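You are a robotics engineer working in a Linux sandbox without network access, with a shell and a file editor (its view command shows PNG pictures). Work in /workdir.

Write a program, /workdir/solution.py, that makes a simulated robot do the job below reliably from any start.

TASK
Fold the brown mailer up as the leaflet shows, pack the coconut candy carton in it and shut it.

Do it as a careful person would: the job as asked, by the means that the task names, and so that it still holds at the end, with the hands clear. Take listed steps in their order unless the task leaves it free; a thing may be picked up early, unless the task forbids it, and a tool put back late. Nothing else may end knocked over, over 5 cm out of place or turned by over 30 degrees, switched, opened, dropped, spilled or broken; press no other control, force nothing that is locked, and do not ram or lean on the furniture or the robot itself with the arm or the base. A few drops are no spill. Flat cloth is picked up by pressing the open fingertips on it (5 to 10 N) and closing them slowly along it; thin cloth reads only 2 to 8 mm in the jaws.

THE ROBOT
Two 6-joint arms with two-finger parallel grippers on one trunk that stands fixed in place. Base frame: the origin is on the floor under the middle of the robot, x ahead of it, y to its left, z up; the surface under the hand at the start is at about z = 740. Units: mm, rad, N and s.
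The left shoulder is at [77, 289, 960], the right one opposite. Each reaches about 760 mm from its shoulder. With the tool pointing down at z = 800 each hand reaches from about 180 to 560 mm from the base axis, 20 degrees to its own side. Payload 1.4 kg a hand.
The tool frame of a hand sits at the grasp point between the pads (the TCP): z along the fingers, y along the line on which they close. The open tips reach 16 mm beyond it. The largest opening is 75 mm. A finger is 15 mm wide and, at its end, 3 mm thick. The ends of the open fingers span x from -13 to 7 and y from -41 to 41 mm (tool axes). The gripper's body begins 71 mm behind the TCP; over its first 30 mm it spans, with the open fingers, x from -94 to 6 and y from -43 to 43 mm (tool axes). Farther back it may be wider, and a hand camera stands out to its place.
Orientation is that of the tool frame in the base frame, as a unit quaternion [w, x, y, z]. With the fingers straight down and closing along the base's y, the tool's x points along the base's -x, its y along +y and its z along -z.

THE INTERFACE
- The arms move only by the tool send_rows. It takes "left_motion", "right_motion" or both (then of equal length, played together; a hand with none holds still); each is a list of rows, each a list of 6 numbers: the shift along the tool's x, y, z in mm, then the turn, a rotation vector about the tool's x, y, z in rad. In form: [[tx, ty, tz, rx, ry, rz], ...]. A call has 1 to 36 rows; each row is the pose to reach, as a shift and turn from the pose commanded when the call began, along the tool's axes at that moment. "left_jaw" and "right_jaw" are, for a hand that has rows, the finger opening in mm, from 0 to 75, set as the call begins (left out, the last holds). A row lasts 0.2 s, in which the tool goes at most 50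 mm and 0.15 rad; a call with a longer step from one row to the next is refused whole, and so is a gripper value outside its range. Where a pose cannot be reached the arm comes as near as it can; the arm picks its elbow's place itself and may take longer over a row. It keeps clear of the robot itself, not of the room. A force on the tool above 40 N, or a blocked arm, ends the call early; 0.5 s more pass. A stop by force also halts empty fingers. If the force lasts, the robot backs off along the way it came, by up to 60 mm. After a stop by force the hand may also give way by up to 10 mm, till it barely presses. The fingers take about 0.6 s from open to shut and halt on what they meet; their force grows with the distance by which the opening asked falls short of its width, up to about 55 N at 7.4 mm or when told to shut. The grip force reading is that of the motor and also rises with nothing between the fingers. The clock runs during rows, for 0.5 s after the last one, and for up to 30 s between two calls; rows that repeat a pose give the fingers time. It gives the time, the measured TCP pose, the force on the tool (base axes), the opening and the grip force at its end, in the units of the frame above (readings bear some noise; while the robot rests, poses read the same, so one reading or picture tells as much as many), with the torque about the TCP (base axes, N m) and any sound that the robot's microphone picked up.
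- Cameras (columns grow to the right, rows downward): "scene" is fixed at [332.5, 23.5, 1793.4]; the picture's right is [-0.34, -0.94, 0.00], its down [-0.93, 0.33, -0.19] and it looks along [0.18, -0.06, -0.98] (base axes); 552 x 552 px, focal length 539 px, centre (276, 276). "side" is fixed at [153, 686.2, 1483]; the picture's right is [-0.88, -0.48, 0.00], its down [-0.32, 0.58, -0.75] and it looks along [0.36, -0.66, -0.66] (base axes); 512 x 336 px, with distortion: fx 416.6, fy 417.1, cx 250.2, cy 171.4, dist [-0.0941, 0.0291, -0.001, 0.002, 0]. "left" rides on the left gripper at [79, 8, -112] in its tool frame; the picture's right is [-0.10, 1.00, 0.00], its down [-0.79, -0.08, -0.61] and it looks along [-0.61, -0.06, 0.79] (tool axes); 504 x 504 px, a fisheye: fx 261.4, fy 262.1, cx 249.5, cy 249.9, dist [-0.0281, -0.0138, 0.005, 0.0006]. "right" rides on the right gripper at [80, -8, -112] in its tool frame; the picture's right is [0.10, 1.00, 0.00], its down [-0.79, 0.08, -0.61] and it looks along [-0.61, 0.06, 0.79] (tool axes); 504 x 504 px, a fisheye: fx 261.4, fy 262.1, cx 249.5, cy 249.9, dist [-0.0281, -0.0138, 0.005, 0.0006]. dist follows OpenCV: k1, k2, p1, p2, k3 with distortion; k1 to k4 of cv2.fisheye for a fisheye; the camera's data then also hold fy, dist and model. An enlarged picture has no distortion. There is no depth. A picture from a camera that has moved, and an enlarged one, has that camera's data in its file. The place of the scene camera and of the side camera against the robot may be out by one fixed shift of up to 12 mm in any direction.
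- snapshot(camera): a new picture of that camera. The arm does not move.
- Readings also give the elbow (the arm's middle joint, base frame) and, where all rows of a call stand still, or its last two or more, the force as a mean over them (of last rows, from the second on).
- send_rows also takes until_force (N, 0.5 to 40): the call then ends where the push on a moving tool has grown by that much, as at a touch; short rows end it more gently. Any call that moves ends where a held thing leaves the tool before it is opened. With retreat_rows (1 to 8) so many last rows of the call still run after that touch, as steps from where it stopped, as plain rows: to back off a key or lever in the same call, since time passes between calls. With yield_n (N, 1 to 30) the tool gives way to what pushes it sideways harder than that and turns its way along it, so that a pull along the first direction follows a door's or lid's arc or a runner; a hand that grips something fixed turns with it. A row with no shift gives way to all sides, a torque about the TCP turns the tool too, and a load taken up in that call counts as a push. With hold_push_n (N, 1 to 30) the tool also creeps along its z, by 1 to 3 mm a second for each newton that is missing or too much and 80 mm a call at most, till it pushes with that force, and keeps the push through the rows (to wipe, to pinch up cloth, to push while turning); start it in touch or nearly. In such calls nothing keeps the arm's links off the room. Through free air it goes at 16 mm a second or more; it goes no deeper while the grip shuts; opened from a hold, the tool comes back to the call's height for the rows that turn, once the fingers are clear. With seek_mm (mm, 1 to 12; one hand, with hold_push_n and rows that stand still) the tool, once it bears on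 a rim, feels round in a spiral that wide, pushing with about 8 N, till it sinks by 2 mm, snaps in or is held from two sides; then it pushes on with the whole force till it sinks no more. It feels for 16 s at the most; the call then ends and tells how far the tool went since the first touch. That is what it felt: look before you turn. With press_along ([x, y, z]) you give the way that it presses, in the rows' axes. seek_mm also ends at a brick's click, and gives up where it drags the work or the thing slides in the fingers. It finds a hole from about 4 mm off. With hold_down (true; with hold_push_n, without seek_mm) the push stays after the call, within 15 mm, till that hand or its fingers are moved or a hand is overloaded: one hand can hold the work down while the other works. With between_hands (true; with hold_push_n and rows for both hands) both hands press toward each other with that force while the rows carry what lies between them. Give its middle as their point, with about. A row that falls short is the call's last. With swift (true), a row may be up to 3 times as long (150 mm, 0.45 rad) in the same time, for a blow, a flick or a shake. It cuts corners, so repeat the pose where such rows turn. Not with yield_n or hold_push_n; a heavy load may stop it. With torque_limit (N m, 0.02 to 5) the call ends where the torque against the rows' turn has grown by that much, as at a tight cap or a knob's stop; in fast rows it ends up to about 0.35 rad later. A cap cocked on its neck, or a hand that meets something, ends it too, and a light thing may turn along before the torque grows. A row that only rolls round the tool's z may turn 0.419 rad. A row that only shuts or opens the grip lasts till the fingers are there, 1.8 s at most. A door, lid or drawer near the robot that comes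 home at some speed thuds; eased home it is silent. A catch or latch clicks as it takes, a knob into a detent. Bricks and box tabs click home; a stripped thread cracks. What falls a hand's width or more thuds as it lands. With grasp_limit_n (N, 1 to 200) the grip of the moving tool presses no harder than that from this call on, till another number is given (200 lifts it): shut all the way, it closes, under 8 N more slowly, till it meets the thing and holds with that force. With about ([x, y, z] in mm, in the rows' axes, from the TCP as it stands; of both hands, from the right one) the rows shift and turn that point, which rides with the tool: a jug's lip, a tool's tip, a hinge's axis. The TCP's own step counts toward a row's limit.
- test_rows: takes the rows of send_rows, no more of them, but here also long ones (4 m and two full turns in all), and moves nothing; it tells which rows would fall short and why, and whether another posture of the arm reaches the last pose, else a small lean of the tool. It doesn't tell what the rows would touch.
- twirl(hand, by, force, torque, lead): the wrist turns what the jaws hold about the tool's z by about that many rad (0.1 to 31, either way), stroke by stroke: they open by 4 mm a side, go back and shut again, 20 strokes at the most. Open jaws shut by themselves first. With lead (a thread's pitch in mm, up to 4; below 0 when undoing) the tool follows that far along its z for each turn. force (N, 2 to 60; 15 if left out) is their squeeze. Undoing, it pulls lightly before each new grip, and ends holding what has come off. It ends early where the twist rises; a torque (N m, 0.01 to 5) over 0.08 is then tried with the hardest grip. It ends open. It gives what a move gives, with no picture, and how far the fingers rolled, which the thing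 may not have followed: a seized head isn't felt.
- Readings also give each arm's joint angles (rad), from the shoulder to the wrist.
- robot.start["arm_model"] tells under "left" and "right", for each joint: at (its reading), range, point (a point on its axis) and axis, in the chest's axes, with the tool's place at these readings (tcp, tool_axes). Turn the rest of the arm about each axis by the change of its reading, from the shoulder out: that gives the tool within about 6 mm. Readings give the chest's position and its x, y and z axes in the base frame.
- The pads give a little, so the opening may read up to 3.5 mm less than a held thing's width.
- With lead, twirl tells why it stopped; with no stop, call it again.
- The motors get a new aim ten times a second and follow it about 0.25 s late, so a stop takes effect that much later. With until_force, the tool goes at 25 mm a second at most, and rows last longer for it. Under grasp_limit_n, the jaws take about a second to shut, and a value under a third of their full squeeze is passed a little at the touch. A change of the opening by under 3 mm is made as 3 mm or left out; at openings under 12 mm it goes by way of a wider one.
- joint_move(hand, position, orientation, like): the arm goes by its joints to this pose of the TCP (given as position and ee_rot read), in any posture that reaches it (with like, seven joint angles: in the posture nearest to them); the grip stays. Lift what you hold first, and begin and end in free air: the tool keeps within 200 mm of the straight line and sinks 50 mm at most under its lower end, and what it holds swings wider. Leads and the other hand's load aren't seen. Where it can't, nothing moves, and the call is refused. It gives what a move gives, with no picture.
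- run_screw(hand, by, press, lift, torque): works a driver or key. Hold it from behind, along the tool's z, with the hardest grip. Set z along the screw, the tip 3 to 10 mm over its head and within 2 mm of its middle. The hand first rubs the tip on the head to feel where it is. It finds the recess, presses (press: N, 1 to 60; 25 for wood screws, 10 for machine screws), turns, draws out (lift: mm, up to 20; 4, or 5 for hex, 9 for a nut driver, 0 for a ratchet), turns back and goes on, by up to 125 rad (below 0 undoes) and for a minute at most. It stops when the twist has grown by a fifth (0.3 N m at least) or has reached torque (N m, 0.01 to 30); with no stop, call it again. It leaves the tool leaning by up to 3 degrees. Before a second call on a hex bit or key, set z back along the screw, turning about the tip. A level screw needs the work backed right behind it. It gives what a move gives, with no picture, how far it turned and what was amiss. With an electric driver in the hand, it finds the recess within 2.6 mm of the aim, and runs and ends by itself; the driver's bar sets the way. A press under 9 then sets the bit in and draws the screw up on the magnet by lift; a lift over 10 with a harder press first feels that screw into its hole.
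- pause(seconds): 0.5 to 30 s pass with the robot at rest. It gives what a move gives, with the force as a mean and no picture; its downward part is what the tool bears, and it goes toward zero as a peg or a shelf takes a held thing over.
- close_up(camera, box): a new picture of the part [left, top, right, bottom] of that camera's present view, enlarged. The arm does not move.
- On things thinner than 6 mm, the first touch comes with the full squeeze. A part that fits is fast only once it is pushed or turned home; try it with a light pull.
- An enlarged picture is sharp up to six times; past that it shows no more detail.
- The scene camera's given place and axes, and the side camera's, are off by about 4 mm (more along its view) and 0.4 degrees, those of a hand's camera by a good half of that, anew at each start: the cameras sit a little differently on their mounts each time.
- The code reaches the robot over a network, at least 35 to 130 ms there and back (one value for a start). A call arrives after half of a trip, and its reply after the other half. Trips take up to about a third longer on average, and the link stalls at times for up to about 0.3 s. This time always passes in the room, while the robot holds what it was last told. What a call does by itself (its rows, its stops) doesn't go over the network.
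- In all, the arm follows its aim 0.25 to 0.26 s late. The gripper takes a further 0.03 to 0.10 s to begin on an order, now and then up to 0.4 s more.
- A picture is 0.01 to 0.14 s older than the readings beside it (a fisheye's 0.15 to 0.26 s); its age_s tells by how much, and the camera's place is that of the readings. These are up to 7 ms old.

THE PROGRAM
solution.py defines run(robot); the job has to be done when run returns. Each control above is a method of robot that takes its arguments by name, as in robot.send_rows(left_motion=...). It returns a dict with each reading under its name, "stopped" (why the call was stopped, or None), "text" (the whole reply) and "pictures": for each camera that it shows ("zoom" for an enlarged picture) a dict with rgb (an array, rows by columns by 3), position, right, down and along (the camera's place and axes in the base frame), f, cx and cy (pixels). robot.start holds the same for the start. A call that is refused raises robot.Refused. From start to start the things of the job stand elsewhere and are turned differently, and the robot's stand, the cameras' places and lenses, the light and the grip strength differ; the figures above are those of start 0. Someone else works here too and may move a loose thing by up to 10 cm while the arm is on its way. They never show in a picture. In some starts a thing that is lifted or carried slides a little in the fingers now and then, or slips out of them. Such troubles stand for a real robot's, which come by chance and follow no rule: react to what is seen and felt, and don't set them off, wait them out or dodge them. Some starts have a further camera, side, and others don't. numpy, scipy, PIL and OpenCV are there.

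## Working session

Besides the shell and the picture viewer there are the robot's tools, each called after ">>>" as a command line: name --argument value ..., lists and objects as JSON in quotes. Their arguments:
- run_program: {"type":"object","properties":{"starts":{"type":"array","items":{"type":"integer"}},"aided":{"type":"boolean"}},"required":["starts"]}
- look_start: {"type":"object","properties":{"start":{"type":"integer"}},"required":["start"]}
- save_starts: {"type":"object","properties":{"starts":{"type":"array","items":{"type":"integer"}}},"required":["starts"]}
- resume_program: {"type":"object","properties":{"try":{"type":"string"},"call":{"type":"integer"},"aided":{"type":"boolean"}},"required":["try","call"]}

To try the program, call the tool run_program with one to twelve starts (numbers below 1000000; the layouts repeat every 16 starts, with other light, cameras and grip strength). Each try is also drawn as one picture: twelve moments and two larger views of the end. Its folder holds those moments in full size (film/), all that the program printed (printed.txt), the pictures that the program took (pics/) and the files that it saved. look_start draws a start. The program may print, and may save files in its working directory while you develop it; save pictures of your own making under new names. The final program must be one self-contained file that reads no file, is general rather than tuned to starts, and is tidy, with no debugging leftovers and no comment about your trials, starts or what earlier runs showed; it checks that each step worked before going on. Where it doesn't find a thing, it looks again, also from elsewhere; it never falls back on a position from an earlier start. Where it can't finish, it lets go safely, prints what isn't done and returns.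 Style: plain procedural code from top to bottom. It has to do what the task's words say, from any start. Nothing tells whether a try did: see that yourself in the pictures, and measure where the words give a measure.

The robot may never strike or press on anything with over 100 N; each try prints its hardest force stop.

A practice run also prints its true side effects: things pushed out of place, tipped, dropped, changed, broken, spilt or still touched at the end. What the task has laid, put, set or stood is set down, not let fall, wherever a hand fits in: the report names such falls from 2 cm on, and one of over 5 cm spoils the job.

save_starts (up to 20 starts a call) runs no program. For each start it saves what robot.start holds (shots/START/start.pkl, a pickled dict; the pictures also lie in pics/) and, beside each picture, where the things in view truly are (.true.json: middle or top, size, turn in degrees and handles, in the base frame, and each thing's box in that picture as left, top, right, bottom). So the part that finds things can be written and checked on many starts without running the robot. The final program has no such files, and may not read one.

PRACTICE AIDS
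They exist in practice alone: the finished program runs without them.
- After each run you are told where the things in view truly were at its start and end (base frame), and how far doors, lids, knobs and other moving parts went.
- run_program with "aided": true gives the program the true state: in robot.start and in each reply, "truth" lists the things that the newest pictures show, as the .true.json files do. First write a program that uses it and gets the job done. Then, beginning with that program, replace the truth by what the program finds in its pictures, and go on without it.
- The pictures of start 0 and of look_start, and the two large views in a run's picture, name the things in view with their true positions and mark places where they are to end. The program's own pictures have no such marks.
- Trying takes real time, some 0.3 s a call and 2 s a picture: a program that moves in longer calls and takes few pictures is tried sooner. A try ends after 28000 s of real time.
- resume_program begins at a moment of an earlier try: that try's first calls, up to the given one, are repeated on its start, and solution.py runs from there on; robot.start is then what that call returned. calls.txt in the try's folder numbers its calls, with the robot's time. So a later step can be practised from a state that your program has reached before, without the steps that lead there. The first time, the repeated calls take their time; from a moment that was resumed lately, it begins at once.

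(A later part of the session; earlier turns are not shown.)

>>> run_program --starts '[96,97,99,100,102,104,106,107,108,109,110,111]' --aided true

```text
start 96: the program crashed; ended at 125 s after 77 calls; force stops 0; side effects: none; picture: runs/054_start96/film.png
truly, at the start (base frame, mm): brown mailer middle [446.0, 54.0, 741.0], turned -34.0 degrees; coconut candy carton middle [342.0, -154.0, 756.0], turned 0.0 degrees; brown mailer inside top [448.0, 58.0, 743.0], turned -34.0 degrees; brown mailer left front ear middle [301.0, 47.0, 741.0], turned to -0.0 degrees (shut 90.0, open 0.0); brown mailer front wall middle [397.0, -18.0, 741.0], turned to 0.0 degrees (shut 90.0, open 0.0); brown mailer left outer wall middle [344.0, 123.0, 741.0], turned to -0.0 degrees (shut 90.0, open 0.0); brown mailer left wall top middle [317.0, 141.0, 741.0], turned to 0.0 degrees (shut 90.0, open 0.0); brown mailer right front ear middle [494.0, -82.0, 741.0], turned to -0.0 degrees (shut 90.0, open 0.0); brown mailer left inner wall middle [291.0, 158.0, 741.0], turned to 0.0 degrees (shut 90.0, open 0.0); brown mailer left lid wing middle [458.0, 258.0, 741.0], turned to 0.0 degrees (shut 90.0, open 0.0); brown mailer right outer wall middle [548.0, -14.0, 741.0], turned to -0.0 degrees (shut 90.0, open 0.0); brown mailer left back ear middle [398.0, 191.0, 741.0], turned to 0.0 degrees (shut 90.0, open 0.0); brown mailer back wall middle [495.0, 128.0, 741.0], turned to -0.0 degrees (shut 90.0, open 0.0); brown mailer right wall top middle [574.0, -32.0, 741.0], turned to 0.0 degrees (shut 90.0, open 0.0); brown mailer right inner wall middle [601.0, -50.0, 741.0], turned to 0.0 degrees (shut 90.0, open 0.0); brown mailer right back ear middle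 [591.0, 62.0, 741.0], turned to 0.0 degrees (shut 90.0, open 0.0)
truly, at the end (base frame, mm): brown mailer middle [430.0, 19.0, 742.0], turned -14.0 degrees; coconut candy carton middle [357.0, -434.0, 756.0], turned -1.0 degrees; brown mailer inside top [431.0, 22.0, 743.0], turned -14.0 degrees; brown mailer left lid wing middle [373.0, 214.0, 742.0], turned to -0.0 degrees (shut 90.0, open 0.0); brown mailer tuck flap middle [493.0, 268.0, 742.0], turned to 0.0 degrees (shut 90.0, open 0.0); brown mailer left back ear middle [339.0, 131.0, 742.0], turned to 0.0 degrees (shut 90.0, open 0.0); cross pin middle [561.0, -418.0, 754.0], turned -90.0 degrees; cross pin middle [561.0, -382.0, 754.0], turned -90.0 degrees; cross pin middle [561.0, -454.0, 754.0], turned -90.0 degrees; cross pin middle [561.0, -346.0, 754.0], turned -90.0 degrees; brown mailer lid middle [473.0, 188.0, 742.0], turned to 0.0 degrees (shut 90.0, open 0.0); pin rest middle [560.0, -400.0, 749.0], turned -90.0 degrees; brown mailer left inner wall middle [249.0, 64.0, 741.0], turned to 0.0 degrees (shut 90.0, open 0.0); brown mailer back wall middle [452.0, 104.0, 742.0], turned to -0.0 degrees (shut 90.0, open 0.0); brown mailer left wall top middle [280.0, 56.0, 741.0], turned to 0.0 degrees (shut 90.0, open 0.0); brown mailer left outer wall middle [312.0, 48.0, 742.0], turned to -0.0 degrees (shut 90.0, open 0.0)
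truly, parts that move: brown mailer left front ear turns from 90 (shut) to 0 (open) degrees: -0 at the start, -0 to -0 on the way, -0 at the end; brown mailer front wall turns from 90 (shut) to 0 (open) degrees: 0 at the start, 0 to 0 on the way, -0 at the end; brown mailer left outer wall turns from 90 (shut) to 0 (open) degrees: -0 at the start, -0 to -0 on the way, -0 at the end; brown mailer left wall top turns from 90 (shut) to 0 (open) degrees: 0 at the start, 0 to 0 on the way, 0 at the end; brown mailer right front ear turns from 90 (shut) to 0 (open) degrees: -0 at the start, -0 to -0 on the way, -0 at the end; brown mailer left inner wall turns from 90 (shut) to 0 (open) degrees: 0 at the start, 0 to 0 on the way, 0 at the end; brown mailer left lid wing turns from 90 (shut) to 0 (open) degrees: 0 at the start, 0 to 0 on the way, -0 at the end; brown mailer right outer wall turns from 90 (shut) to 0 (open) degrees: -0 at the start, -0 to -0 on the way, 0 at the end
Traceback (most recent call last):
  File "solution.py", line 1835, in run
    job()
    ~~~^^
  File "solution.py", line 1805, in job
    attempt(place_blank)
    ~~~~~~~^^^^^^^^^^^^^
  File "solution.py", line 1886, in attempt
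    try: _attempt(step,*args)
         ~~~~~~~~^^^^^^^^^^^^
  File "solution.py", line 1793, in attempt
    return step(*args)
  File "solution.py", line 1194, in place_blank
    see_mailer("left")
    ~~~~~~~~~~^^^^^^^^
  File "solution.py", line 847, in see_mailer
    worked = [*worked] + ["lid" if "back" in S["locked"] else "back"] * (S["folds"]["back"] > 45)
                         ~~~~~~~~~~~~~~~~~~~~~~~~~~~~~~~~~~~~~~~~~~~~~^~~~~~~~~~~~~~~~~~~~~~~~~~~
TypeError: can't multiply sequence by non-int of type 'numpy.bool'

start 97: the program crashed; ended at 136 s after 78 calls; force stops 0; side effects: none; picture: runs/054_start97/film.png
truly, at the start (base frame, mm): brown mailer middle [432.0, 208.0, 741.0], turned -57.0 degrees; coconut candy carton middle [576.0, -78.0, 756.0], turned 2.0 degrees; brown mailer inside top [435.0, 210.0, 743.0], turned -57.0 degrees; brown mailer left front ear middle [296.0, 258.0, 741.0], turned to -0.0 degrees (shut 90.0, open 0.0); brown mailer left wall top middle [348.0, 338.0, 741.0], turned to 0.0 degrees (shut 90.0, open 0.0); brown mailer left outer wall middle [366.0, 311.0, 741.0], turned to -0.0 degrees (shut 90.0, open 0.0); brown mailer left inner wall middle [331.0, 365.0, 741.0], turned to 0.0 degrees (shut 90.0, open 0.0); brown mailer front wall middle [358.0, 160.0, 741.0], turned to 0.0 degrees (shut 90.0, open 0.0); brown mailer left back ear middle [442.0, 352.0, 741.0], turned to 0.0 degrees (shut 90.0, open 0.0); brown mailer back wall middle [506.0, 256.0, 741.0], turned to -0.0 degrees (shut 90.0, open 0.0); brown mailer right front ear middle [422.0, 63.0, 741.0], turned to -0.0 degrees (shut 90.0, open 0.0); brown mailer left lid wing middle [524.0, 390.0, 741.0], turned to 0.0 degrees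 (shut 90.0, open 0.0); brown mailer right outer wall middle [498.0, 105.0, 741.0], turned to -0.0 degrees (shut 90.0, open 0.0); brown mailer lid middle [579.0, 302.0, 741.0], turned to -0.0 degrees (shut 90.0, open 0.0); cross pin middle [611.0, -354.0, 754.0], turned -90.0 degrees; brown mailer right wall top middle [516.0, 78.0, 741.0], turned to 0.0 degrees (shut 90.0, open 0.0)
truly, at the end (base frame, mm): brown mailer middle [393.0, 104.0, 742.0], turned -57.0 degrees; coconut candy carton middle [415.0, -431.0, 756.0], turned 0.0 degrees; brown mailer inside top [396.0, 107.0, 743.0], turned -57.0 degrees; brown mailer left inner wall middle [291.0, 261.0, 742.0], turned to -0.0 degrees (shut 90.0, open 0.0); brown mailer left wall top middle [308.0, 234.0, 742.0], turned to -0.0 degrees (shut 90.0, open 0.0); brown mailer left outer wall middle [326.0, 207.0, 742.0], turned to 0.0 degrees (shut 90.0, open 0.0); brown mailer left back ear middle [402.0, 249.0, 742.0], turned to 0.0 degrees (shut 90.0, open 0.0); brown mailer left lid wing middle [484.0, 287.0, 742.0], turned to 0.0 degrees (shut 90.0, open 0.0); brown mailer left front ear middle [257.0, 154.0, 742.0], turned to 0.0 degrees (shut 90.0, open 0.0); cross pin middle [611.0, -354.0, 754.0], turned -90.0 degrees; brown mailer back wall middle [467.0, 152.0, 741.0], turned to -0.0 degrees (shut 90.0, open 0.0); cross pin middle [611.0, -318.0, 754.0], turned -90.0 degrees; cross pin middle [611.0, -282.0, 754.0], turned -90.0 degrees; brown mailer lid middle [539.0, 200.0, 741.0], turned to 0.0 degrees (shut 90.0, open 0.0); cross pin middle [611.0, -246.0, 754.0], turned -90.0 degrees; pin rest middle [610.0, -300.0, 749.0], turned -90.0 degrees
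truly, parts that move: brown mailer left front ear turns from 90 (shut) to 0 (open) degrees: -0 at the start, -0 to -0 on the way, 0 at the end; brown mailer left wall top turns from 90 (shut) to 0 (open) degrees: 0 at the start, 0 to 0 on the way, -0 at the end; brown mailer left outer wall turns from 90 (shut) to 0 (open) degrees: -0 at the start, -0 to -0 on the way, 0 at the end; brown mailer left inner wall turns from 90 (shut) to 0 (open) degrees: 0 at the start, 0 to 0 on the way, -0 at the end; brown mailer front wall turns from 90 (shut) to 0 (open) degrees: 0 at the start, 0 to 0 on the way, 0 at the end; brown mailer left back ear turns from 90 (shut) to 0 (open) degrees: 0 at the start, 0 to 0 on the way, 0 at the end; brown mailer back wall turns from 90 (shut) to 0 (open) degrees: -0 at the start, -0 to -0 on the way, -0 at the end; brown mailer right front ear turns from 90 (shut) to 0 (open) degrees: -0 at the start, -0 to -0 on the way, 0 at the end
Traceback (most recent call last):
  File "solution.py", line 1835, in run
    job()
    ~~~^^
  File "solution.py", line 1805, in job
    attempt(place_blank)
    ~~~~~~~^^^^^^^^^^^^^
  File "solution.py", line 1886, in attempt
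    try: _attempt(step,*args)
         ~~~~~~~~^^^^^^^^^^^^
  File "solution.py", line 1793, in attempt
    return step(*args)
  File "solution.py", line 1194, in place_blank
    see_mailer("left")
    ~~~~~~~~~~^^^^^^^^
  File "solution.py", line 847, in see_mailer
    worked = [*worked] + ["lid" if "back" in S["locked"] else "back"] * (S["folds"]["back"] > 45)
                         ~~~~~~~~~~~~~~~~~~~~~~~~~~~~~~~~~~~~~~~~~~~~~^~~~~~~~~~~~~~~~~~~~~~~~~~~
TypeError: can't multiply sequence by non-int of type 'numpy.bool'

start 99: the program crashed; ended at 128 s after 78 calls; force stops 0; side effects: none; picture: runs/054_start99/film.png
truly, at the start (base frame, mm): brown mailer middle [446.0, 87.0, 741.0], turned -94.0 degrees; coconut candy carton middle [486.0, -180.0, 756.0], turned -126.0 degrees; brown mailer inside top [450.0, 87.0, 743.0], turned -94.0 degrees; brown mailer left front ear middle [367.0, 208.0, 741.0], turned to -0.0 degrees (shut 90.0, open 0.0); brown mailer front wall middle [358.0, 93.0, 741.0], turned to 0.0 degrees (shut 90.0, open 0.0); brown mailer left outer wall middle [454.0, 209.0, 741.0], turned to -0.0 degrees (shut 90.0, open 0.0); brown mailer left wall top middle [456.0, 241.0, 741.0], turned to 0.0 degrees (shut 90.0, open 0.0); brown mailer left inner wall middle [458.0, 273.0, 741.0], turned to 0.0 degrees (shut 90.0, open 0.0); brown mailer left back ear middle [540.0, 197.0, 741.0], turned to 0.0 degrees (shut 90.0, open 0.0); brown mailer right front ear middle [352.0, -23.0, 741.0], turned to -0.0 degrees (shut 90.0, open 0.0); brown mailer back wall middle [534.0, 81.0, 741.0], turned to -0.0 degrees (shut 90.0, open 0.0); brown mailer right outer wall middle [438.0, -35.0, 741.0], turned to -0.0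 degrees (shut 90.0, open 0.0); brown mailer right wall top middle [436.0, -68.0, 741.0], turned to 0.0 degrees (shut 90.0, open 0.0); brown mailer left lid wing middle [628.0, 178.0, 741.0], turned to 0.0 degrees (shut 90.0, open 0.0); brown mailer right back ear middle [525.0, -35.0, 741.0], turned to 0.0 degrees (shut 90.0, open 0.0); brown mailer lid middle [620.0, 75.0, 741.0], turned to -0.0 degrees (shut 90.0, open 0.0)
truly, at the end (base frame, mm): brown mailer middle [358.0, 87.0, 742.0], turned -93.0 degrees; coconut candy carton middle [416.0, -428.0, 756.0], turned -179.0 degrees; brown mailer inside top [362.0, 87.0, 743.0], turned -93.0 degrees; brown mailer left inner wall middle [367.0, 273.0, 742.0], turned to -0.0 degrees (shut 90.0, open 0.0); brown mailer left wall top middle [365.0, 241.0, 742.0], turned to -0.0 degrees (shut 90.0, open 0.0); brown mailer left front ear middle [277.0, 207.0, 742.0], turned to 0.0 degrees (shut 90.0, open 0.0); brown mailer left outer wall middle [364.0, 209.0, 742.0], turned to 0.0 degrees (shut 90.0, open 0.0); brown mailer left back ear middle [450.0, 198.0, 742.0], turned to 0.0 degrees (shut 90.0, open 0.0); brown mailer right inner wall middle [348.0, -100.0, 742.0], turned to 0.0 degrees (shut 90.0, open 0.0); brown mailer front wall middle [270.0, 91.0, 742.0], turned to 0.0 degrees (shut 90.0, open 0.0); cross pin middle [611.0, -382.0, 754.0], turned -90.0 degrees; cross pin middle [611.0, -418.0, 754.0], turned -90.0 degrees; cross pin middle [611.0, -346.0, 754.0], turned -90.0 degrees; cross pin middle [611.0, -454.0, 754.0], turned -90.0 degrees; brown mailer right wall top middle [350.0, -68.0, 742.0], turned to -0.0 degrees (shut 90.0, open 0.0); pin rest middle [610.0, -400.0, 749.0], turned -90.0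 degrees
truly, parts that move: brown mailer left front ear turns from 90 (shut) to 0 (open) degrees: -0 at the start, -0 to -0 on the way, 0 at the end; brown mailer front wall turns from 90 (shut) to 0 (open) degrees: 0 at the start, 0 to 0 on the way, 0 at the end; brown mailer left outer wall turns from 90 (shut) to 0 (open) degrees: -0 at the start, -0 to -0 on the way, 0 at the end; brown mailer left wall top turns from 90 (shut) to 0 (open) degrees: 0 at the start, 0 to 0 on the way, -0 at the end; brown mailer left inner wall turns from 90 (shut) to 0 (open) degrees: 0 at the start, 0 to 0 on the way, -0 at the end; brown mailer left back ear turns from 90 (shut) to 0 (open) degrees: 0 at the start, 0 to 0 on the way, 0 at the end; brown mailer right front ear turns from 90 (shut) to 0 (open) degrees: -0 at the start, -0 to -0 on the way, 0 at the end; brown mailer back wall turns from 90 (shut) to 0 (open) degrees: -0 at the start, -0 to -0 on the way, -0 at the end
Traceback (most recent call last):
  File "solution.py", line 1835, in run
    job()
    ~~~^^
  File "solution.py", line 1805, in job
    attempt(place_blank)
    ~~~~~~~^^^^^^^^^^^^^
  File "solution.py", line 1886, in attempt
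    try: _attempt(step,*args)
         ~~~~~~~~^^^^^^^^^^^^
  File "solution.py", line 1793, in attempt
    return step(*args)
  File "solution.py", line 1194, in place_blank
    see_mailer("left")
    ~~~~~~~~~~^^^^^^^^
  File "solution.py", line 847, in see_mailer
    worked = [*worked] + ["lid" if "back" in S["locked"] else "back"] * (S["folds"]["back"] > 45)
                         ~~~~~~~~~~~~~~~~~~~~~~~~~~~~~~~~~~~~~~~~~~~~~^~~~~~~~~~~~~~~~~~~~~~~~~~~
TypeError: can't multiply sequence by non-int of type 'numpy.bool'

start 100: the program crashed; ended at 127 s after 79 calls; force stops 0; side effects: none; picture: runs/054_start100/film.png
truly, at the start (base frame, mm): brown mailer middle [486.0, 28.0, 741.0], turned 13.0 degrees; coconut candy carton middle [567.0, -205.0, 756.0], turned -117.0 degrees; brown mailer inside top [485.0, 32.0, 743.0], turned 13.0 degrees; brown mailer left lid wing middle [344.0, 175.0, 741.0], turned to 0.0 degrees (shut 90.0, open 0.0); brown mailer left back ear middle [353.0, 85.0, 741.0], turned to 0.0 degrees (shut 90.0, open 0.0); brown mailer left wall top middle [335.0, -8.0, 741.0], turned to 0.0 degrees (shut 90.0, open 0.0); brown mailer left outer wall middle [367.0, -1.0, 741.0], turned to -0.0 degrees (shut 90.0, open 0.0); brown mailer left inner wall middle [304.0, -16.0, 741.0], turned to 0.0 degrees (shut 90.0, open 0.0); brown mailer lid middle [445.0, 198.0, 741.0], turned to -0.0 degrees (shut 90.0, open 0.0); brown mailer back wall middle [465.0, 114.0, 741.0], turned to -0.0 degrees (shut 90.0, open 0.0); brown mailer tuck flap middle [426.0, 278.0, 741.0], turned to -0.0 degrees (shut 90.0, open 0.0); brown mailer left front ear middle [393.0, -83.0, 741.0], turned to -0.0 degrees (shut 90.0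, open 0.0); brown mailer right lid wing middle [545.0, 223.0, 741.0], turned to 0.0 degrees (shut 90.0, open 0.0); brown mailer front wall middle [506.0, -57.0, 741.0], turned to 0.0 degrees (shut 90.0, open 0.0); brown mailer right back ear middle [579.0, 139.0, 741.0], turned to 0.0 degrees (shut 90.0, open 0.0); brown mailer right outer wall middle [605.0, 57.0, 741.0], turned to -0.0 degrees (shut 90.0, open 0.0)
truly, at the end (base frame, mm): brown mailer middle [432.0, -3.0, 742.0], turned 3.0 degrees; coconut candy carton middle [364.0, -434.0, 756.0], turned 180.0 degrees; brown mailer inside top [432.0, 1.0, 743.0], turned 3.0 degrees; brown mailer tuck flap middle [417.0, 253.0, 742.0], turned to -0.0 degrees (shut 90.0, open 0.0); brown mailer left lid wing middle [319.0, 166.0, 742.0], turned to 0.0 degrees (shut 90.0, open 0.0); cross pin middle [561.0, -404.0, 754.0], turned -90.0 degrees; cross pin middle [561.0, -368.0, 754.0], turned -90.0 degrees; brown mailer lid middle [422.0, 171.0, 742.0], turned to 0.0 degrees (shut 90.0, open 0.0); cross pin middle [561.0, -332.0, 754.0], turned -90.0 degrees; cross pin middle [561.0, -296.0, 754.0], turned -90.0 degrees; pin rest middle [560.0, -350.0, 749.0], turned -90.0 degrees; brown mailer left front ear middle [321.0, -96.0, 742.0], turned to 0.0 degrees (shut 90.0, open 0.0); brown mailer left back ear middle [311.0, 77.0, 742.0], turned to 0.0 degrees (shut 90.0, open 0.0); brown mailer right lid wing middle [525.0, 178.0, 742.0], turned to 0.0 degrees (shut 90.0, open 0.0); brown mailer back wall middle [427.0, 85.0, 742.0], turned to 0.0 degrees (shut 90.0, open 0.0); brown mailer front wall middle [437.0, -91.0, 742.0], turned to -0.0 degrees (shut 90.0, open 0.0)
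truly, parts that move: brown mailer left lid wing turns from 90 (shut) to 0 (open) degrees: 0 at the start, 0 to 0 on the way, 0 at the end; brown mailer left back ear turns from 90 (shut) to 0 (open) degrees: 0 at the start, 0 to 0 on the way, 0 at the end; brown mailer left wall top turns from 90 (shut) to 0 (open) degrees: 0 at the start, 0 to 0 on the way, 0 at the end; brown mailer left outer wall turns from 90 (shut) to 0 (open) degrees: -0 at the start, -0 to -0 on the way, 0 at the end; brown mailer left inner wall turns from 90 (shut) to 0 (open) degrees: 0 at the start, 0 to 0 on the way, 0 at the end; brown mailer lid turns from 90 (shut) to 0 (open) degrees: -0 at the start, -0 to -0 on the way, 0 at the end; brown mailer back wall turns from 90 (shut) to 0 (open) degrees: -0 at the start, -0 to -0 on the way, 0 at the end; brown mailer tuck flap turns from 90 (shut) to 0 (open) degrees: -0 at the start, -0 to -0 on the way, -0 at the end
Traceback (most recent call last):
  File "solution.py", line 1835, in run
    job()
    ~~~^^
  File "solution.py", line 1805, in job
    attempt(place_blank)
    ~~~~~~~^^^^^^^^^^^^^
  File "solution.py", line 1886, in attempt
    try: _attempt(step,*args)
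         ~~~~~~~~^^^^^^^^^^^^
  File "solution.py", line 1793, in attempt
    return step(*args)
  File "solution.py", line 1194, in place_blank
    see_mailer("left")
    ~~~~~~~~~~^^^^^^^^
  File "solution.py", line 847, in see_mailer
    worked = [*worked] + ["lid" if "back" in S["locked"] else "back"] * (S["folds"]["back"] > 45)
                         ~~~~~~~~~~~~~~~~~~~~~~~~~~~~~~~~~~~~~~~~~~~~~^~~~~~~~~~~~~~~~~~~~~~~~~~~
TypeError: can't multiply sequence by non-int of type 'numpy.bool'

start 102: the program crashed; ended at 138 s after 88 calls; force stops 1, the hardest at 40 N; side effects: none; picture: runs/054_start102/film.png
truly, at the start (base frame, mm): brown mailer middle [319.0, 108.0, 741.0], turned -55.0 degrees; coconut candy carton middle [356.0, -225.0, 756.0], turned -119.0 degrees; brown mailer inside top [323.0, 110.0, 743.0], turned -55.0 degrees; brown mailer back wall middle [392.0, 158.0, 741.0], turned to -0.0 degrees (shut 90.0, open 0.0); brown mailer right front ear middle [314.0, -37.0, 741.0], turned to -0.0 degrees (shut 90.0, open 0.0); brown mailer left back ear middle [325.0, 253.0, 741.0], turned to 0.0 degrees (shut 90.0, open 0.0); brown mailer left outer wall middle [250.0, 209.0, 741.0], turned to -0.0 degrees (shut 90.0, open 0.0); brown mailer lid middle [463.0, 207.0, 741.0], turned to -0.0 degrees (shut 90.0, open 0.0); brown mailer right inner wall middle [425.0, -46.0, 741.0], turned to 0.0 degrees (shut 90.0, open 0.0); brown mailer left lid wing middle [405.0, 293.0, 741.0], turned to 0.0 degrees (shut 90.0, open 0.0); brown mailer right wall top middle [407.0, -19.0, 741.0], turned to 0.0 degrees (shut 90.0, open 0.0); brown mailer left wall top middle [231.0, 235.0, 741.0], turned to 0.0 degrees (shut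 90.0, open 0.0); brown mailer right outer wall middle [389.0, 7.0, 741.0], turned to -0.0 degrees (shut 90.0, open 0.0); brown mailer right back ear middle [457.0, 62.0, 741.0], turned to 0.0 degrees (shut 90.0, open 0.0); brown mailer front wall middle [247.0, 58.0, 741.0], turned to 0.0 degrees (shut 90.0, open 0.0); brown mailer left inner wall middle [213.0, 262.0, 741.0], turned to 0.0 degrees (shut 90.0, open 0.0)
truly, at the end (base frame, mm): brown mailer middle [315.0, 89.0, 742.0], turned -48.0 degrees; coconut candy carton middle [346.0, -429.0, 756.0], turned -180.0 degrees; brown mailer inside top [317.0, 92.0, 743.0], turned -48.0 degrees; brown mailer left lid wing middle [375.0, 284.0, 742.0], turned to 0.0 degrees (shut 90.0, open 0.0); brown mailer left back ear middle [301.0, 233.0, 742.0], turned to 0.0 degrees (shut 90.0, open 0.0); brown mailer left inner wall middle [189.0, 227.0, 742.0], turned to 0.0 degrees (shut 90.0, open 0.0); brown mailer left wall top middle [211.0, 204.0, 742.0], turned to 0.0 degrees (shut 90.0, open 0.0); cross pin middle [511.0, -382.0, 754.0], turned -90.0 degrees; cross pin middle [511.0, -418.0, 754.0], turned -90.0 degrees; brown mailer left outer wall middle [232.0, 180.0, 742.0], turned to 0.0 degrees (shut 90.0, open 0.0); cross pin middle [511.0, -346.0, 754.0], turned -90.0 degrees; cross pin middle [511.0, -454.0, 754.0], turned -90.0 degrees; pin rest middle [510.0, -400.0, 749.0], turned -90.0 degrees; brown mailer lid middle [444.0, 206.0, 742.0], turned to -0.0 degrees (shut 90.0, open 0.0); brown mailer back wall middle [380.0, 148.0, 742.0], turned to 0.0 degrees (shut 90.0, open 0.0); brown mailer tuck flap middle [505.0, 262.0, 741.0], turned to 0.0 degrees (shut 90.0, open 0.0)
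truly, parts that move: brown mailer back wall turns from 90 (shut) to 0 (open) degrees: -0 at the start, -0 to -0 on the way, 0 at the end; brown mailer right front ear turns from 90 (shut) to 0 (open) degrees: -0 at the start, -0 to -0 on the way, 0 at the end; brown mailer left back ear turns from 90 (shut) to 0 (open) degrees: 0 at the start, 0 to 0 on the way, 0 at the end; brown mailer left outer wall turns from 90 (shut) to 0 (open) degrees: -0 at the start, -0 to -0 on the way, 0 at the end; brown mailer lid turns from 90 (shut) to 0 (open) degrees: -0 at the start, -0 to -0 on the way, -0 at the end; brown mailer right inner wall turns from 90 (shut) to 0 (open) degrees: 0 at the start, 0 to 0 on the way, 0 at the end; brown mailer left lid wing turns from 90 (shut) to 0 (open) degrees: 0 at the start, 0 to 0 on the way, 0 at the end; brown mailer right wall top turns from 90 (shut) to 0 (open) degrees: 0 at the start, 0 to 0 on the way, 0 at the end
Traceback (most recent call last):
  File "solution.py", line 1835, in run
    job()
    ~~~^^
  File "solution.py", line 1805, in job
    attempt(place_blank)
    ~~~~~~~^^^^^^^^^^^^^
  File "solution.py", line 1886, in attempt
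    try: _attempt(step,*args)
         ~~~~~~~~^^^^^^^^^^^^
  File "solution.py", line 1793, in attempt
    return step(*args)
  File "solution.py", line 1194, in place_blank
    see_mailer("left")
    ~~~~~~~~~~^^^^^^^^
  File "solution.py", line 847, in see_mailer
    worked = [*worked] + ["lid" if "back" in S["locked"] else "back"] * (S["folds"]["back"] > 45)
                         ~~~~~~~~~~~~~~~~~~~~~~~~~~~~~~~~~~~~~~~~~~~~~^~~~~~~~~~~~~~~~~~~~~~~~~~~
TypeError: can't multiply sequence by non-int of type 'numpy.bool'

start 104: the program crashed; ended at 130 s after 76 calls; force stops 0; side effects: none; picture: runs/054_start104/film.png
truly, at the start (base frame, mm): brown mailer middle [402.0, 228.0, 741.0], turned -104.0 degrees; coconut candy carton middle [464.0, -8.0, 756.0], turned -40.0 degrees; brown mailer inside top [406.0, 227.0, 743.0], turned -104.0 degrees; brown mailer left front ear middle [347.0, 362.0, 741.0], turned to -0.0 degrees (shut 90.0, open 0.0); brown mailer left outer wall middle [433.0, 347.0, 741.0], turned to -0.0 degrees (shut 90.0, open 0.0); brown mailer left wall top middle [441.0, 378.0, 741.0], turned to 0.0 degrees (shut 90.0, open 0.0); brown mailer front wall middle [317.0, 250.0, 741.0], turned to 0.0 degrees (shut 90.0, open 0.0); brown mailer left inner wall middle [449.0, 409.0, 741.0], turned to 0.0 degrees (shut 90.0, open 0.0); cross pin middle [561.0, -304.0, 754.0], turned -90.0 degrees; brown mailer left back ear middle [515.0, 319.0, 741.0], turned to 0.0 degrees (shut 90.0, open 0.0); cross pin middle [561.0, -268.0, 754.0], turned -90.0 degrees; cross pin middle [561.0, -232.0, 754.0], turned -90.0 degrees; brown mailer back wall middle [487.0, 206.0, 741.0], turned to -0.0 degrees (shut 90.0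, open 0.0); brown mailer right front ear middle [289.0, 137.0, 741.0], turned to -0.0 degrees (shut 90.0, open 0.0); pin rest middle [560.0, -250.0, 749.0], turned -90.0 degrees; cross pin middle [561.0, -196.0, 754.0], turned -90.0 degrees
truly, at the end (base frame, mm): brown mailer middle [366.0, 117.0, 741.0], turned -102.0 degrees; coconut candy carton middle [353.0, -436.0, 756.0], turned 179.0 degrees; brown mailer inside top [370.0, 116.0, 743.0], turned -102.0 degrees; brown mailer left front ear middle [306.0, 249.0, 742.0], turned to 0.0 degrees (shut 90.0, open 0.0); brown mailer left inner wall middle [406.0, 300.0, 742.0], turned to 0.0 degrees (shut 90.0, open 0.0); brown mailer left wall top middle [399.0, 269.0, 742.0], turned to -0.0 degrees (shut 90.0, open 0.0); brown mailer left outer wall middle [392.0, 237.0, 742.0], turned to 0.0 degrees (shut 90.0, open 0.0); brown mailer front wall middle [280.0, 136.0, 742.0], turned to 0.0 degrees (shut 90.0, open 0.0); brown mailer left back ear middle [476.0, 212.0, 742.0], turned to 0.0 degrees (shut 90.0, open 0.0); cross pin middle [561.0, -304.0, 754.0], turned -90.0 degrees; cross pin middle [561.0, -268.0, 754.0], turned -90.0 degrees; cross pin middle [561.0, -232.0, 754.0], turned -90.0 degrees; pin rest middle [560.0, -250.0, 749.0], turned -90.0 degrees; cross pin middle [561.0, -196.0, 754.0], turned -90.0 degrees; brown mailer right inner wall middle [326.0, -65.0, 742.0], turned to 0.0 degrees (shut 90.0, open 0.0); brown mailer back wall middle [452.0, 98.0, 742.0], turned to 0.0 degrees (shut 90.0, open 0.0)
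truly, parts that move: brown mailer left front ear turns from 90 (shut) to 0 (open) degrees: -0 at the start, -0 to -0 on the way, 0 at the end; brown mailer left outer wall turns from 90 (shut) to 0 (open) degrees: -0 at the start, -0 to -0 on the way, 0 at the end; brown mailer left wall top turns from 90 (shut) to 0 (open) degrees: 0 at the start, 0 to 0 on the way, -0 at the end; brown mailer front wall turns from 90 (shut) to 0 (open) degrees: 0 at the start, 0 to 0 on the way, 0 at the end; brown mailer left inner wall turns from 90 (shut) to 0 (open) degrees: 0 at the start, 0 to 0 on the way, 0 at the end; brown mailer left back ear turns from 90 (shut) to 0 (open) degrees: 0 at the start, 0 to 0 on the way, 0 at the end; brown mailer back wall turns from 90 (shut) to 0 (open) degrees: -0 at the start, -0 to -0 on the way, 0 at the end; brown mailer right front ear turns from 90 (shut) to 0 (open) degrees: -0 at the start, -0 to -0 on the way, 0 at the end
Traceback (most recent call last):
  File "solution.py", line 1835, in run
    job()
    ~~~^^
  File "solution.py", line 1805, in job
    attempt(place_blank)
    ~~~~~~~^^^^^^^^^^^^^
  File "solution.py", line 1886, in attempt
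    try: _attempt(step,*args)
         ~~~~~~~~^^^^^^^^^^^^
  File "solution.py", line 1793, in attempt
    return step(*args)
  File "solution.py", line 1194, in place_blank
    see_mailer("left")
    ~~~~~~~~~~^^^^^^^^
  File "solution.py", line 847, in see_mailer
    worked = [*worked] + ["lid" if "back" in S["locked"] else "back"] * (S["folds"]["back"] > 45)
                         ~~~~~~~~~~~~~~~~~~~~~~~~~~~~~~~~~~~~~~~~~~~~~^~~~~~~~~~~~~~~~~~~~~~~~~~~
TypeError: can't multiply sequence by non-int of type 'numpy.bool'

start 106: the program crashed; ended at 154 s after 89 calls; force stops 0; side effects: none; picture: runs/054_start106/film.png
truly, at the start (base frame, mm): brown mailer middle [442.0, 178.0, 741.0], turned -78.0 degrees; coconut candy carton middle [654.0, -92.0, 756.0], turned 102.0 degrees; brown mailer inside top [446.0, 179.0, 743.0], turned -78.0 degrees; brown mailer front wall middle [356.0, 160.0, 741.0], turned to 0.0 degrees (shut 90.0, open 0.0); brown mailer left front ear middle [334.0, 274.0, 741.0], turned to -0.0 degrees (shut 90.0, open 0.0); brown mailer right front ear middle [381.0, 47.0, 741.0], turned to -0.0 degrees (shut 90.0, open 0.0); cross pin middle [561.0, -304.0, 754.0], turned -90.0 degrees; brown mailer left outer wall middle [418.0, 298.0, 741.0], turned to -0.0 degrees (shut 90.0, open 0.0); cross pin middle [561.0, -268.0, 754.0], turned -90.0 degrees; brown mailer left wall top middle [411.0, 329.0, 741.0], turned to 0.0 degrees (shut 90.0, open 0.0); brown mailer right outer wall middle [467.0, 58.0, 741.0], turned to -0.0 degrees (shut 90.0, open 0.0); brown mailer left inner wall middle [405.0, 361.0, 741.0], turned to 0.0 degrees (shut 90.0, open 0.0); cross pin middle [561.0, -232.0, 754.0], turned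 -90.0 degrees; pin rest middle [560.0, -250.0, 749.0], turned -90.0 degrees; brown mailer right wall top middle [474.0, 26.0, 741.0], turned to 0.0 degrees (shut 90.0, open 0.0); brown mailer back wall middle [529.0, 196.0, 741.0], turned to -0.0 degrees (shut 90.0, open 0.0)
truly, at the end (base frame, mm): brown mailer middle [370.0, 82.0, 742.0], turned -78.0 degrees; coconut candy carton middle [352.0, -434.0, 756.0], turned 4.0 degrees; brown mailer inside top [374.0, 83.0, 743.0], turned -78.0 degrees; brown mailer left inner wall middle [330.0, 265.0, 742.0], turned to 0.0 degrees (shut 90.0, open 0.0); brown mailer left wall top middle [337.0, 234.0, 742.0], turned to 0.0 degrees (shut 90.0, open 0.0); brown mailer left outer wall middle [344.0, 202.0, 742.0], turned to 0.0 degrees (shut 90.0, open 0.0); brown mailer left front ear middle [260.0, 177.0, 742.0], turned to 0.0 degrees (shut 90.0, open 0.0); brown mailer left back ear middle [430.0, 214.0, 742.0], turned to 0.0 degrees (shut 90.0, open 0.0); cross pin middle [561.0, -304.0, 754.0], turned -90.0 degrees; brown mailer left lid wing middle [519.0, 221.0, 742.0], turned to 0.0 degrees (shut 90.0, open 0.0); cross pin middle [561.0, -268.0, 754.0], turned -90.0 degrees; cross pin middle [561.0, -232.0, 754.0], turned -90.0 degrees; brown mailer front wall middle [284.0, 64.0, 742.0], turned to 0.0 degrees (shut 90.0, open 0.0); pin rest middle [560.0, -250.0, 749.0], turned -90.0 degrees; brown mailer right inner wall middle [409.0, -100.0, 742.0], turned to 0.0 degrees (shut 90.0, open 0.0); cross pin middle [561.0, -196.0, 754.0], turned -90.0 degrees
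truly, parts that move: brown mailer front wall turns from 90 (shut) to 0 (open) degrees: 0 at the start, 0 to 0 on the way, 0 at the end; brown mailer left front ear turns from 90 (shut) to 0 (open) degrees: -0 at the start, -0 to -0 on the way, 0 at the end; brown mailer right front ear turns from 90 (shut) to 0 (open) degrees: -0 at the start, -0 to -0 on the way, 0 at the end; brown mailer left outer wall turns from 90 (shut) to 0 (open) degrees: -0 at the start, -0 to -0 on the way, 0 at the end; brown mailer left wall top turns from 90 (shut) to 0 (open) degrees: 0 at the start, 0 to 0 on the way, 0 at the end; brown mailer right outer wall turns from 90 (shut) to 0 (open) degrees: -0 at the start, -0 to -0 on the way, 0 at the end; brown mailer left inner wall turns from 90 (shut) to 0 (open) degrees: 0 at the start, 0 to 0 on the way, 0 at the end; brown mailer right wall top turns from 90 (shut) to 0 (open) degrees: 0 at the start, 0 to 0 on the way, -0 at the end
Traceback (most recent call last):
  File "solution.py", line 1835, in run
    job()
    ~~~^^
  File "solution.py", line 1805, in job
    attempt(place_blank)
    ~~~~~~~^^^^^^^^^^^^^
  File "solution.py", line 1886, in attempt
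    try: _attempt(step,*args)
         ~~~~~~~~^^^^^^^^^^^^
  File "solution.py", line 1793, in attempt
    return step(*args)
  File "solution.py", line 1194, in place_blank
    see_mailer("left")
    ~~~~~~~~~~^^^^^^^^
  File "solution.py", line 847, in see_mailer
    worked = [*worked] + ["lid" if "back" in S["locked"] else "back"] * (S["folds"]["back"] > 45)
                         ~~~~~~~~~~~~~~~~~~~~~~~~~~~~~~~~~~~~~~~~~~~~~^~~~~~~~~~~~~~~~~~~~~~~~~~~
TypeError: can't multiply sequence by non-int of type 'numpy.bool'

start 107: the program crashed; ended at 137 s after 76 calls; force stops 0; side effects: none; picture: runs/054_start107/film.png
truly, at the start (base frame, mm): brown mailer middle [443.0, 19.0, 741.0], turned -85.0 degrees; coconut candy carton middle [644.0, -161.0, 756.0], turned 1.0 degrees; brown mailer inside top [447.0, 19.0, 743.0], turned -85.0 degrees; brown mailer left front ear middle [346.0, 126.0, 741.0], turned to -0.0 degrees (shut 90.0, open 0.0); brown mailer front wall middle [355.0, 11.0, 741.0], turned to -0.0 degrees (shut 90.0, open 0.0); brown mailer left outer wall middle [432.0, 141.0, 741.0], turned to -0.0 degrees (shut 90.0, open 0.0); brown mailer left wall top middle [429.0, 173.0, 741.0], turned to 0.0 degrees (shut 90.0, open 0.0); brown mailer left inner wall middle [426.0, 204.0, 741.0], turned to 0.0 degrees (shut 90.0, open 0.0); brown mailer left back ear middle [519.0, 142.0, 741.0], turned to 0.0 degrees (shut 90.0, open 0.0); brown mailer right front ear middle [367.0, -105.0, 741.0], turned to -0.0 degrees (shut 90.0, open 0.0); brown mailer back wall middle [530.0, 26.0, 741.0], turned to -0.0 degrees (shut 90.0, open 0.0); brown mailer right outer wall middle [454.0, -103.0, 741.0], turned to -0.0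 degrees (shut 90.0, open 0.0); brown mailer right wall top middle [456.0, -136.0, 741.0], turned to 0.0 degrees (shut 90.0, open 0.0); brown mailer left lid wing middle [608.0, 137.0, 741.0], turned to 0.0 degrees (shut 90.0, open 0.0); brown mailer right back ear middle [539.0, -89.0, 741.0], turned to 0.0 degrees (shut 90.0, open 0.0); brown mailer lid middle [616.0, 34.0, 741.0], turned to -0.0 degrees (shut 90.0, open 0.0)
truly, at the end (base frame, mm): brown mailer middle [440.0, 35.0, 742.0], turned -62.0 degrees; coconut candy carton middle [441.0, -435.0, 756.0], turned -1.0 degrees; brown mailer inside top [444.0, 37.0, 743.0], turned -62.0 degrees; brown mailer left inner wall middle [353.0, 200.0, 742.0], turned to 0.0 degrees (shut 90.0, open 0.0); brown mailer left wall top middle [368.0, 172.0, 742.0], turned to 0.0 degrees (shut 90.0, open 0.0); brown mailer left outer wall middle [383.0, 144.0, 742.0], turned to 0.0 degrees (shut 90.0, open 0.0); brown mailer left back ear middle [463.0, 178.0, 742.0], turned to 0.0 degrees (shut 90.0, open 0.0); brown mailer left front ear middle [309.0, 98.0, 742.0], turned to 0.0 degrees (shut 90.0, open 0.0); brown mailer right front ear middle [417.0, -108.0, 742.0], turned to 0.0 degrees (shut 90.0, open 0.0); brown mailer left lid wing middle [548.0, 208.0, 742.0], turned to 0.0 degrees (shut 90.0, open 0.0); cross pin middle [661.0, -396.0, 754.0], turned -90.0 degrees; cross pin middle [661.0, -432.0, 754.0], turned -90.0 degrees; cross pin middle [661.0, -468.0, 754.0], turned -90.0 degrees; brown mailer right inner wall middle [527.0, -130.0, 742.0], turned to 0.0 degrees (shut 90.0, open 0.0); cross pin middle [661.0, -504.0, 754.0], turned -90.0 degrees; brown mailer right wall top middle [512.0, -102.0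, 742.0], turned to -0.0 degrees (shut 90.0, open 0.0)
truly, parts that move: brown mailer left front ear turns from 90 (shut) to 0 (open) degrees: -0 at the start, -0 to -0 on the way, 0 at the end; brown mailer front wall turns from 90 (shut) to 0 (open) degrees: -0 at the start, -0 to -0 on the way, 0 at the end; brown mailer left outer wall turns from 90 (shut) to 0 (open) degrees: -0 at the start, -0 to -0 on the way, 0 at the end; brown mailer left wall top turns from 90 (shut) to 0 (open) degrees: 0 at the start, 0 to 0 on the way, 0 at the end; brown mailer left inner wall turns from 90 (shut) to 0 (open) degrees: 0 at the start, 0 to 0 on the way, 0 at the end; brown mailer left back ear turns from 90 (shut) to 0 (open) degrees: 0 at the start, 0 to 0 on the way, 0 at the end; brown mailer right front ear turns from 90 (shut) to 0 (open) degrees: -0 at the start, -0 to -0 on the way, 0 at the end; brown mailer back wall turns from 90 (shut) to 0 (open) degrees: -0 at the start, -0 to -0 on the way, -0 at the end
Traceback (most recent call last):
  File "solution.py", line 1835, in run
    job()
    ~~~^^
  File "solution.py", line 1805, in job
    attempt(place_blank)
    ~~~~~~~^^^^^^^^^^^^^
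  File "solution.py", line 1886, in attempt
    try: _attempt(step,*args)
         ~~~~~~~~^^^^^^^^^^^^
  File "solution.py", line 1793, in attempt
    return step(*args)
  File "solution.py", line 1194, in place_blank
    see_mailer("left")
    ~~~~~~~~~~^^^^^^^^
  File "solution.py", line 847, in see_mailer
    worked = [*worked] + ["lid" if "back" in S["locked"] else "back"] * (S["folds"]["back"] > 45)
                         ~~~~~~~~~~~~~~~~~~~~~~~~~~~~~~~~~~~~~~~~~~~~~^~~~~~~~~~~~~~~~~~~~~~~~~~~
TypeError: can't multiply sequence by non-int of type 'numpy.bool'

start 108: the program crashed; ended at 120 s after 74 calls; force stops 0; side effects: none; picture: runs/054_start108/film.png
truly, at the start (base frame, mm): brown mailer middle [287.0, 41.0, 741.0], turned -82.0 degrees; coconut candy carton middle [444.0, -179.0, 756.0], turned 9.0 degrees; brown mailer inside top [291.0, 42.0, 743.0], turned -82.0 degrees; brown mailer right inner wall middle [312.0, -143.0, 741.0], turned to 0.0 degrees (shut 90.0, open 0.0); brown mailer right wall top middle [308.0, -112.0, 741.0], turned to 0.0 degrees (shut 90.0, open 0.0); brown mailer right outer wall middle [303.0, -80.0, 741.0], turned to -0.0 degrees (shut 90.0, open 0.0); brown mailer right back ear middle [388.0, -62.0, 741.0], turned to 0.0 degrees (shut 90.0, open 0.0); brown mailer left outer wall middle [270.0, 163.0, 741.0], turned to -0.0 degrees (shut 90.0, open 0.0); brown mailer left back ear middle [357.0, 168.0, 741.0], turned to 0.0 degrees (shut 90.0, open 0.0); brown mailer right front ear middle [217.0, -85.0, 741.0], turned to -0.0 degrees (shut 90.0, open 0.0); brown mailer left wall top middle [266.0, 195.0, 741.0], turned to 0.0 degrees (shut 90.0, open 0.0); brown mailer right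 lid wing middle [475.0, -37.0, 741.0], turned to 0.0 degrees (shut 90.0, open 0.0); brown mailer back wall middle [374.0, 53.0, 741.0], turned to -0.0 degrees (shut 90.0, open 0.0); brown mailer left inner wall middle [261.0, 226.0, 741.0], turned to 0.0 degrees (shut 90.0, open 0.0); brown mailer left front ear middle [185.0, 145.0, 741.0], turned to -0.0 degrees (shut 90.0, open 0.0); brown mailer left lid wing middle [447.0, 168.0, 741.0], turned to 0.0 degrees (shut 90.0, open 0.0)
truly, at the end (base frame, mm): brown mailer middle [276.0, 57.0, 742.0], turned -65.0 degrees; coconut candy carton middle [348.0, -431.0, 756.0], turned 1.0 degrees; brown mailer inside top [279.0, 58.0, 743.0], turned -65.0 degrees; brown mailer left inner wall middle [196.0, 226.0, 742.0], turned to 0.0 degrees (shut 90.0, open 0.0); brown mailer left back ear middle [305.0, 199.0, 742.0], turned to 0.0 degrees (shut 90.0, open 0.0); cross pin middle [511.0, -418.0, 754.0], turned -90.0 degrees; brown mailer left wall top middle [210.0, 197.0, 742.0], turned to 0.0 degrees (shut 90.0, open 0.0); cross pin middle [511.0, -382.0, 754.0], turned -90.0 degrees; brown mailer left lid wing middle [391.0, 225.0, 741.0], turned to -0.0 degrees (shut 90.0, open 0.0); cross pin middle [511.0, -454.0, 754.0], turned -90.0 degrees; cross pin middle [511.0, -346.0, 754.0], turned -90.0 degrees; brown mailer left outer wall middle [224.0, 168.0, 742.0], turned to 0.0 degrees (shut 90.0, open 0.0); pin rest middle [510.0, -400.0, 749.0], turned -90.0 degrees; brown mailer right inner wall middle [355.0, -112.0, 742.0], turned to 0.1 degrees (shut 90.0, open 0.0); brown mailer left front ear middle [148.0, 125.0, 742.0], turned to 0.0 degrees (shut 90.0, open 0.0); press spindle middle [615.0, -445.0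, 788.0], turned 0.0 degrees
truly, parts that move: brown mailer right inner wall turns from 90 (shut) to 0 (open) degrees: 0 at the start, 0 to 0.1 on the way, 0.1 at the end; brown mailer right wall top turns from 90 (shut) to 0 (open) degrees: 0 at the start, 0 to 0 on the way, -0 at the end; brown mailer right outer wall turns from 90 (shut) to 0 (open) degrees: -0 at the start, -0 to -0 on the way, 0 at the end; brown mailer right back ear turns from 90 (shut) to 0 (open) degrees: 0 at the start, 0 to 0 on the way, 0 at the end; brown mailer left outer wall turns from 90 (shut) to 0 (open) degrees: -0 at the start, -0 to -0 on the way, 0 at the end; brown mailer left back ear turns from 90 (shut) to 0 (open) degrees: 0 at the start, 0 to 0 on the way, 0 at the end; brown mailer right front ear turns from 90 (shut) to 0 (open) degrees: -0 at the start, -0 to -0 on the way, 0 at the end; brown mailer left wall top turns from 90 (shut) to 0 (open) degrees: 0 at the start, 0 to 0 on the way, 0 at the end
Traceback (most recent call last):
  File "solution.py", line 1835, in run
    job()
    ~~~^^
  File "solution.py", line 1805, in job
    attempt(place_blank)
    ~~~~~~~^^^^^^^^^^^^^
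  File "solution.py", line 1886, in attempt
    try: _attempt(step,*args)
         ~~~~~~~~^^^^^^^^^^^^
  File "solution.py", line 1793, in attempt
    return step(*args)
  File "solution.py", line 1194, in place_blank
    see_mailer("left")
    ~~~~~~~~~~^^^^^^^^
  File "solution.py", line 847, in see_mailer
    worked = [*worked] + ["lid" if "back" in S["locked"] else "back"] * (S["folds"]["back"] > 45)
                         ~~~~~~~~~~~~~~~~~~~~~~~~~~~~~~~~~~~~~~~~~~~~~^~~~~~~~~~~~~~~~~~~~~~~~~~~
TypeError: can't multiply sequence by non-int of type 'numpy.bool'

start 109: the program crashed; ended at 442 s after 243 calls; force stops 0; side effects: none; picture: runs/054_start109/film.png
truly, at the start (base frame, mm): brown mailer middle [409.0, -20.0, 741.0], turned -125.0 degrees; coconut candy carton middle [400.0, -361.0, 756.0], turned -125.0 degrees; brown mailer inside top [412.0, -23.0, 743.0], turned -125.0 degrees; brown mailer right inner wall middle [301.0, -173.0, 741.0], turned to 0.0 degrees (shut 90.0, open 0.0); brown mailer right wall top middle [319.0, -147.0, 741.0], turned to 0.0 degrees (shut 90.0, open 0.0); brown mailer right outer wall middle [338.0, -120.0, 741.0], turned to -0.0 degrees (shut 90.0, open 0.0); brown mailer right back ear middle [412.0, -165.0, 741.0], turned to 0.0 degrees (shut 90.0, open 0.0); brown mailer right front ear middle [271.0, -65.0, 741.0], turned to -0.0 degrees (shut 90.0, open 0.0); brown mailer right lid wing middle [492.0, -206.0, 741.0], turned to 0.0 degrees (shut 90.0, open 0.0); brown mailer back wall middle [481.0, -71.0, 741.0], turned to -0.0 degrees (shut 90.0, open 0.0); brown mailer lid middle [551.0, -121.0, 741.0], turned to -0.0 degrees (shut 90.0, open 0.0); brown mailer front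 wall middle [337.0, 30.0, 741.0], turned to 0.0 degrees (shut 90.0, open 0.0); cross pin middle [561.0, -396.0, 754.0], turned -90.0 degrees; cross pin middle [561.0, -432.0, 754.0], turned -90.0 degrees; brown mailer left front ear middle [405.0, 125.0, 741.0], turned to -0.0 degrees (shut 90.0, open 0.0); brown mailer tuck flap middle [619.0, -169.0, 741.0], turned to -0.0 degrees (shut 90.0, open 0.0)
truly, at the end (base frame, mm): brown mailer middle [402.0, 99.0, 741.0], turned -145.0 degrees; coconut candy carton middle [366.0, -431.0, 756.0], turned 179.0 degrees; brown mailer inside top [404.0, 96.0, 743.0], turned -145.0 degrees; brown mailer left front ear middle [446.0, 237.0, 742.0], turned to 0.0 degrees (shut 90.0, open 0.0); brown mailer front wall middle [351.0, 171.0, 742.0], turned to 0.0 degrees (shut 90.0, open 0.0); cross pin middle [561.0, -396.0, 754.0], turned -90.0 degrees; cross pin middle [561.0, -432.0, 754.0], turned -90.0 degrees; cross pin middle [561.0, -468.0, 754.0], turned -90.0 degrees; cross pin middle [561.0, -504.0, 754.0], turned -90.0 degrees; pin rest middle [560.0, -450.0, 749.0], turned -90.0 degrees; brown mailer right front ear middle [257.0, 102.0, 742.0], turned to 0.1 degrees (shut 90.0, open 0.0); brown mailer left outer wall middle [502.0, 170.0, 742.0], turned to 0.0 degrees (shut 90.0, open 0.0); brown mailer left wall top middle [528.0, 189.0, 742.0], turned to 0.0 degrees (shut 90.0, open 0.0); brown mailer right lid wing middle [419.0, -104.0, 742.0], turned to 0.0 degrees (shut 90.0, open 0.0); brown mailer left inner wall middle [554.0, 207.0, 742.0], turned to 0.0 degrees (shut 90.0, open 0.0); brown mailer right back ear middle [357.0, -39.0, 742.0], turned to 0.0 degrees (shut 90.0, open 0.0)
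truly, parts that move: brown mailer right inner wall turns from 90 (shut) to 0 (open) degrees: 0 at the start, 0 to 0 on the way, 0 at the end; brown mailer right wall top turns from 90 (shut) to 0 (open) degrees: 0 at the start, 0 to 0 on the way, 0 at the end; brown mailer right outer wall turns from 90 (shut) to 0 (open) degrees: -0 at the start, -0 to -0 on the way, 0 at the end; brown mailer right back ear turns from 90 (shut) to 0 (open) degrees: 0 at the start, 0 to 0 on the way, 0 at the end; brown mailer right front ear turns from 90 (shut) to 0 (open) degrees: -0 at the start, -0 to 0.1 on the way, 0.1 at the end; brown mailer right lid wing turns from 90 (shut) to 0 (open) degrees: 0 at the start, 0 to 0 on the way, 0 at the end; brown mailer back wall turns from 90 (shut) to 0 (open) degrees: -0 at the start, -0 to -0 on the way, -0 at the end; brown mailer lid turns from 90 (shut) to 0 (open) degrees: -0 at the start, -0 to -0 on the way, 0 at the end
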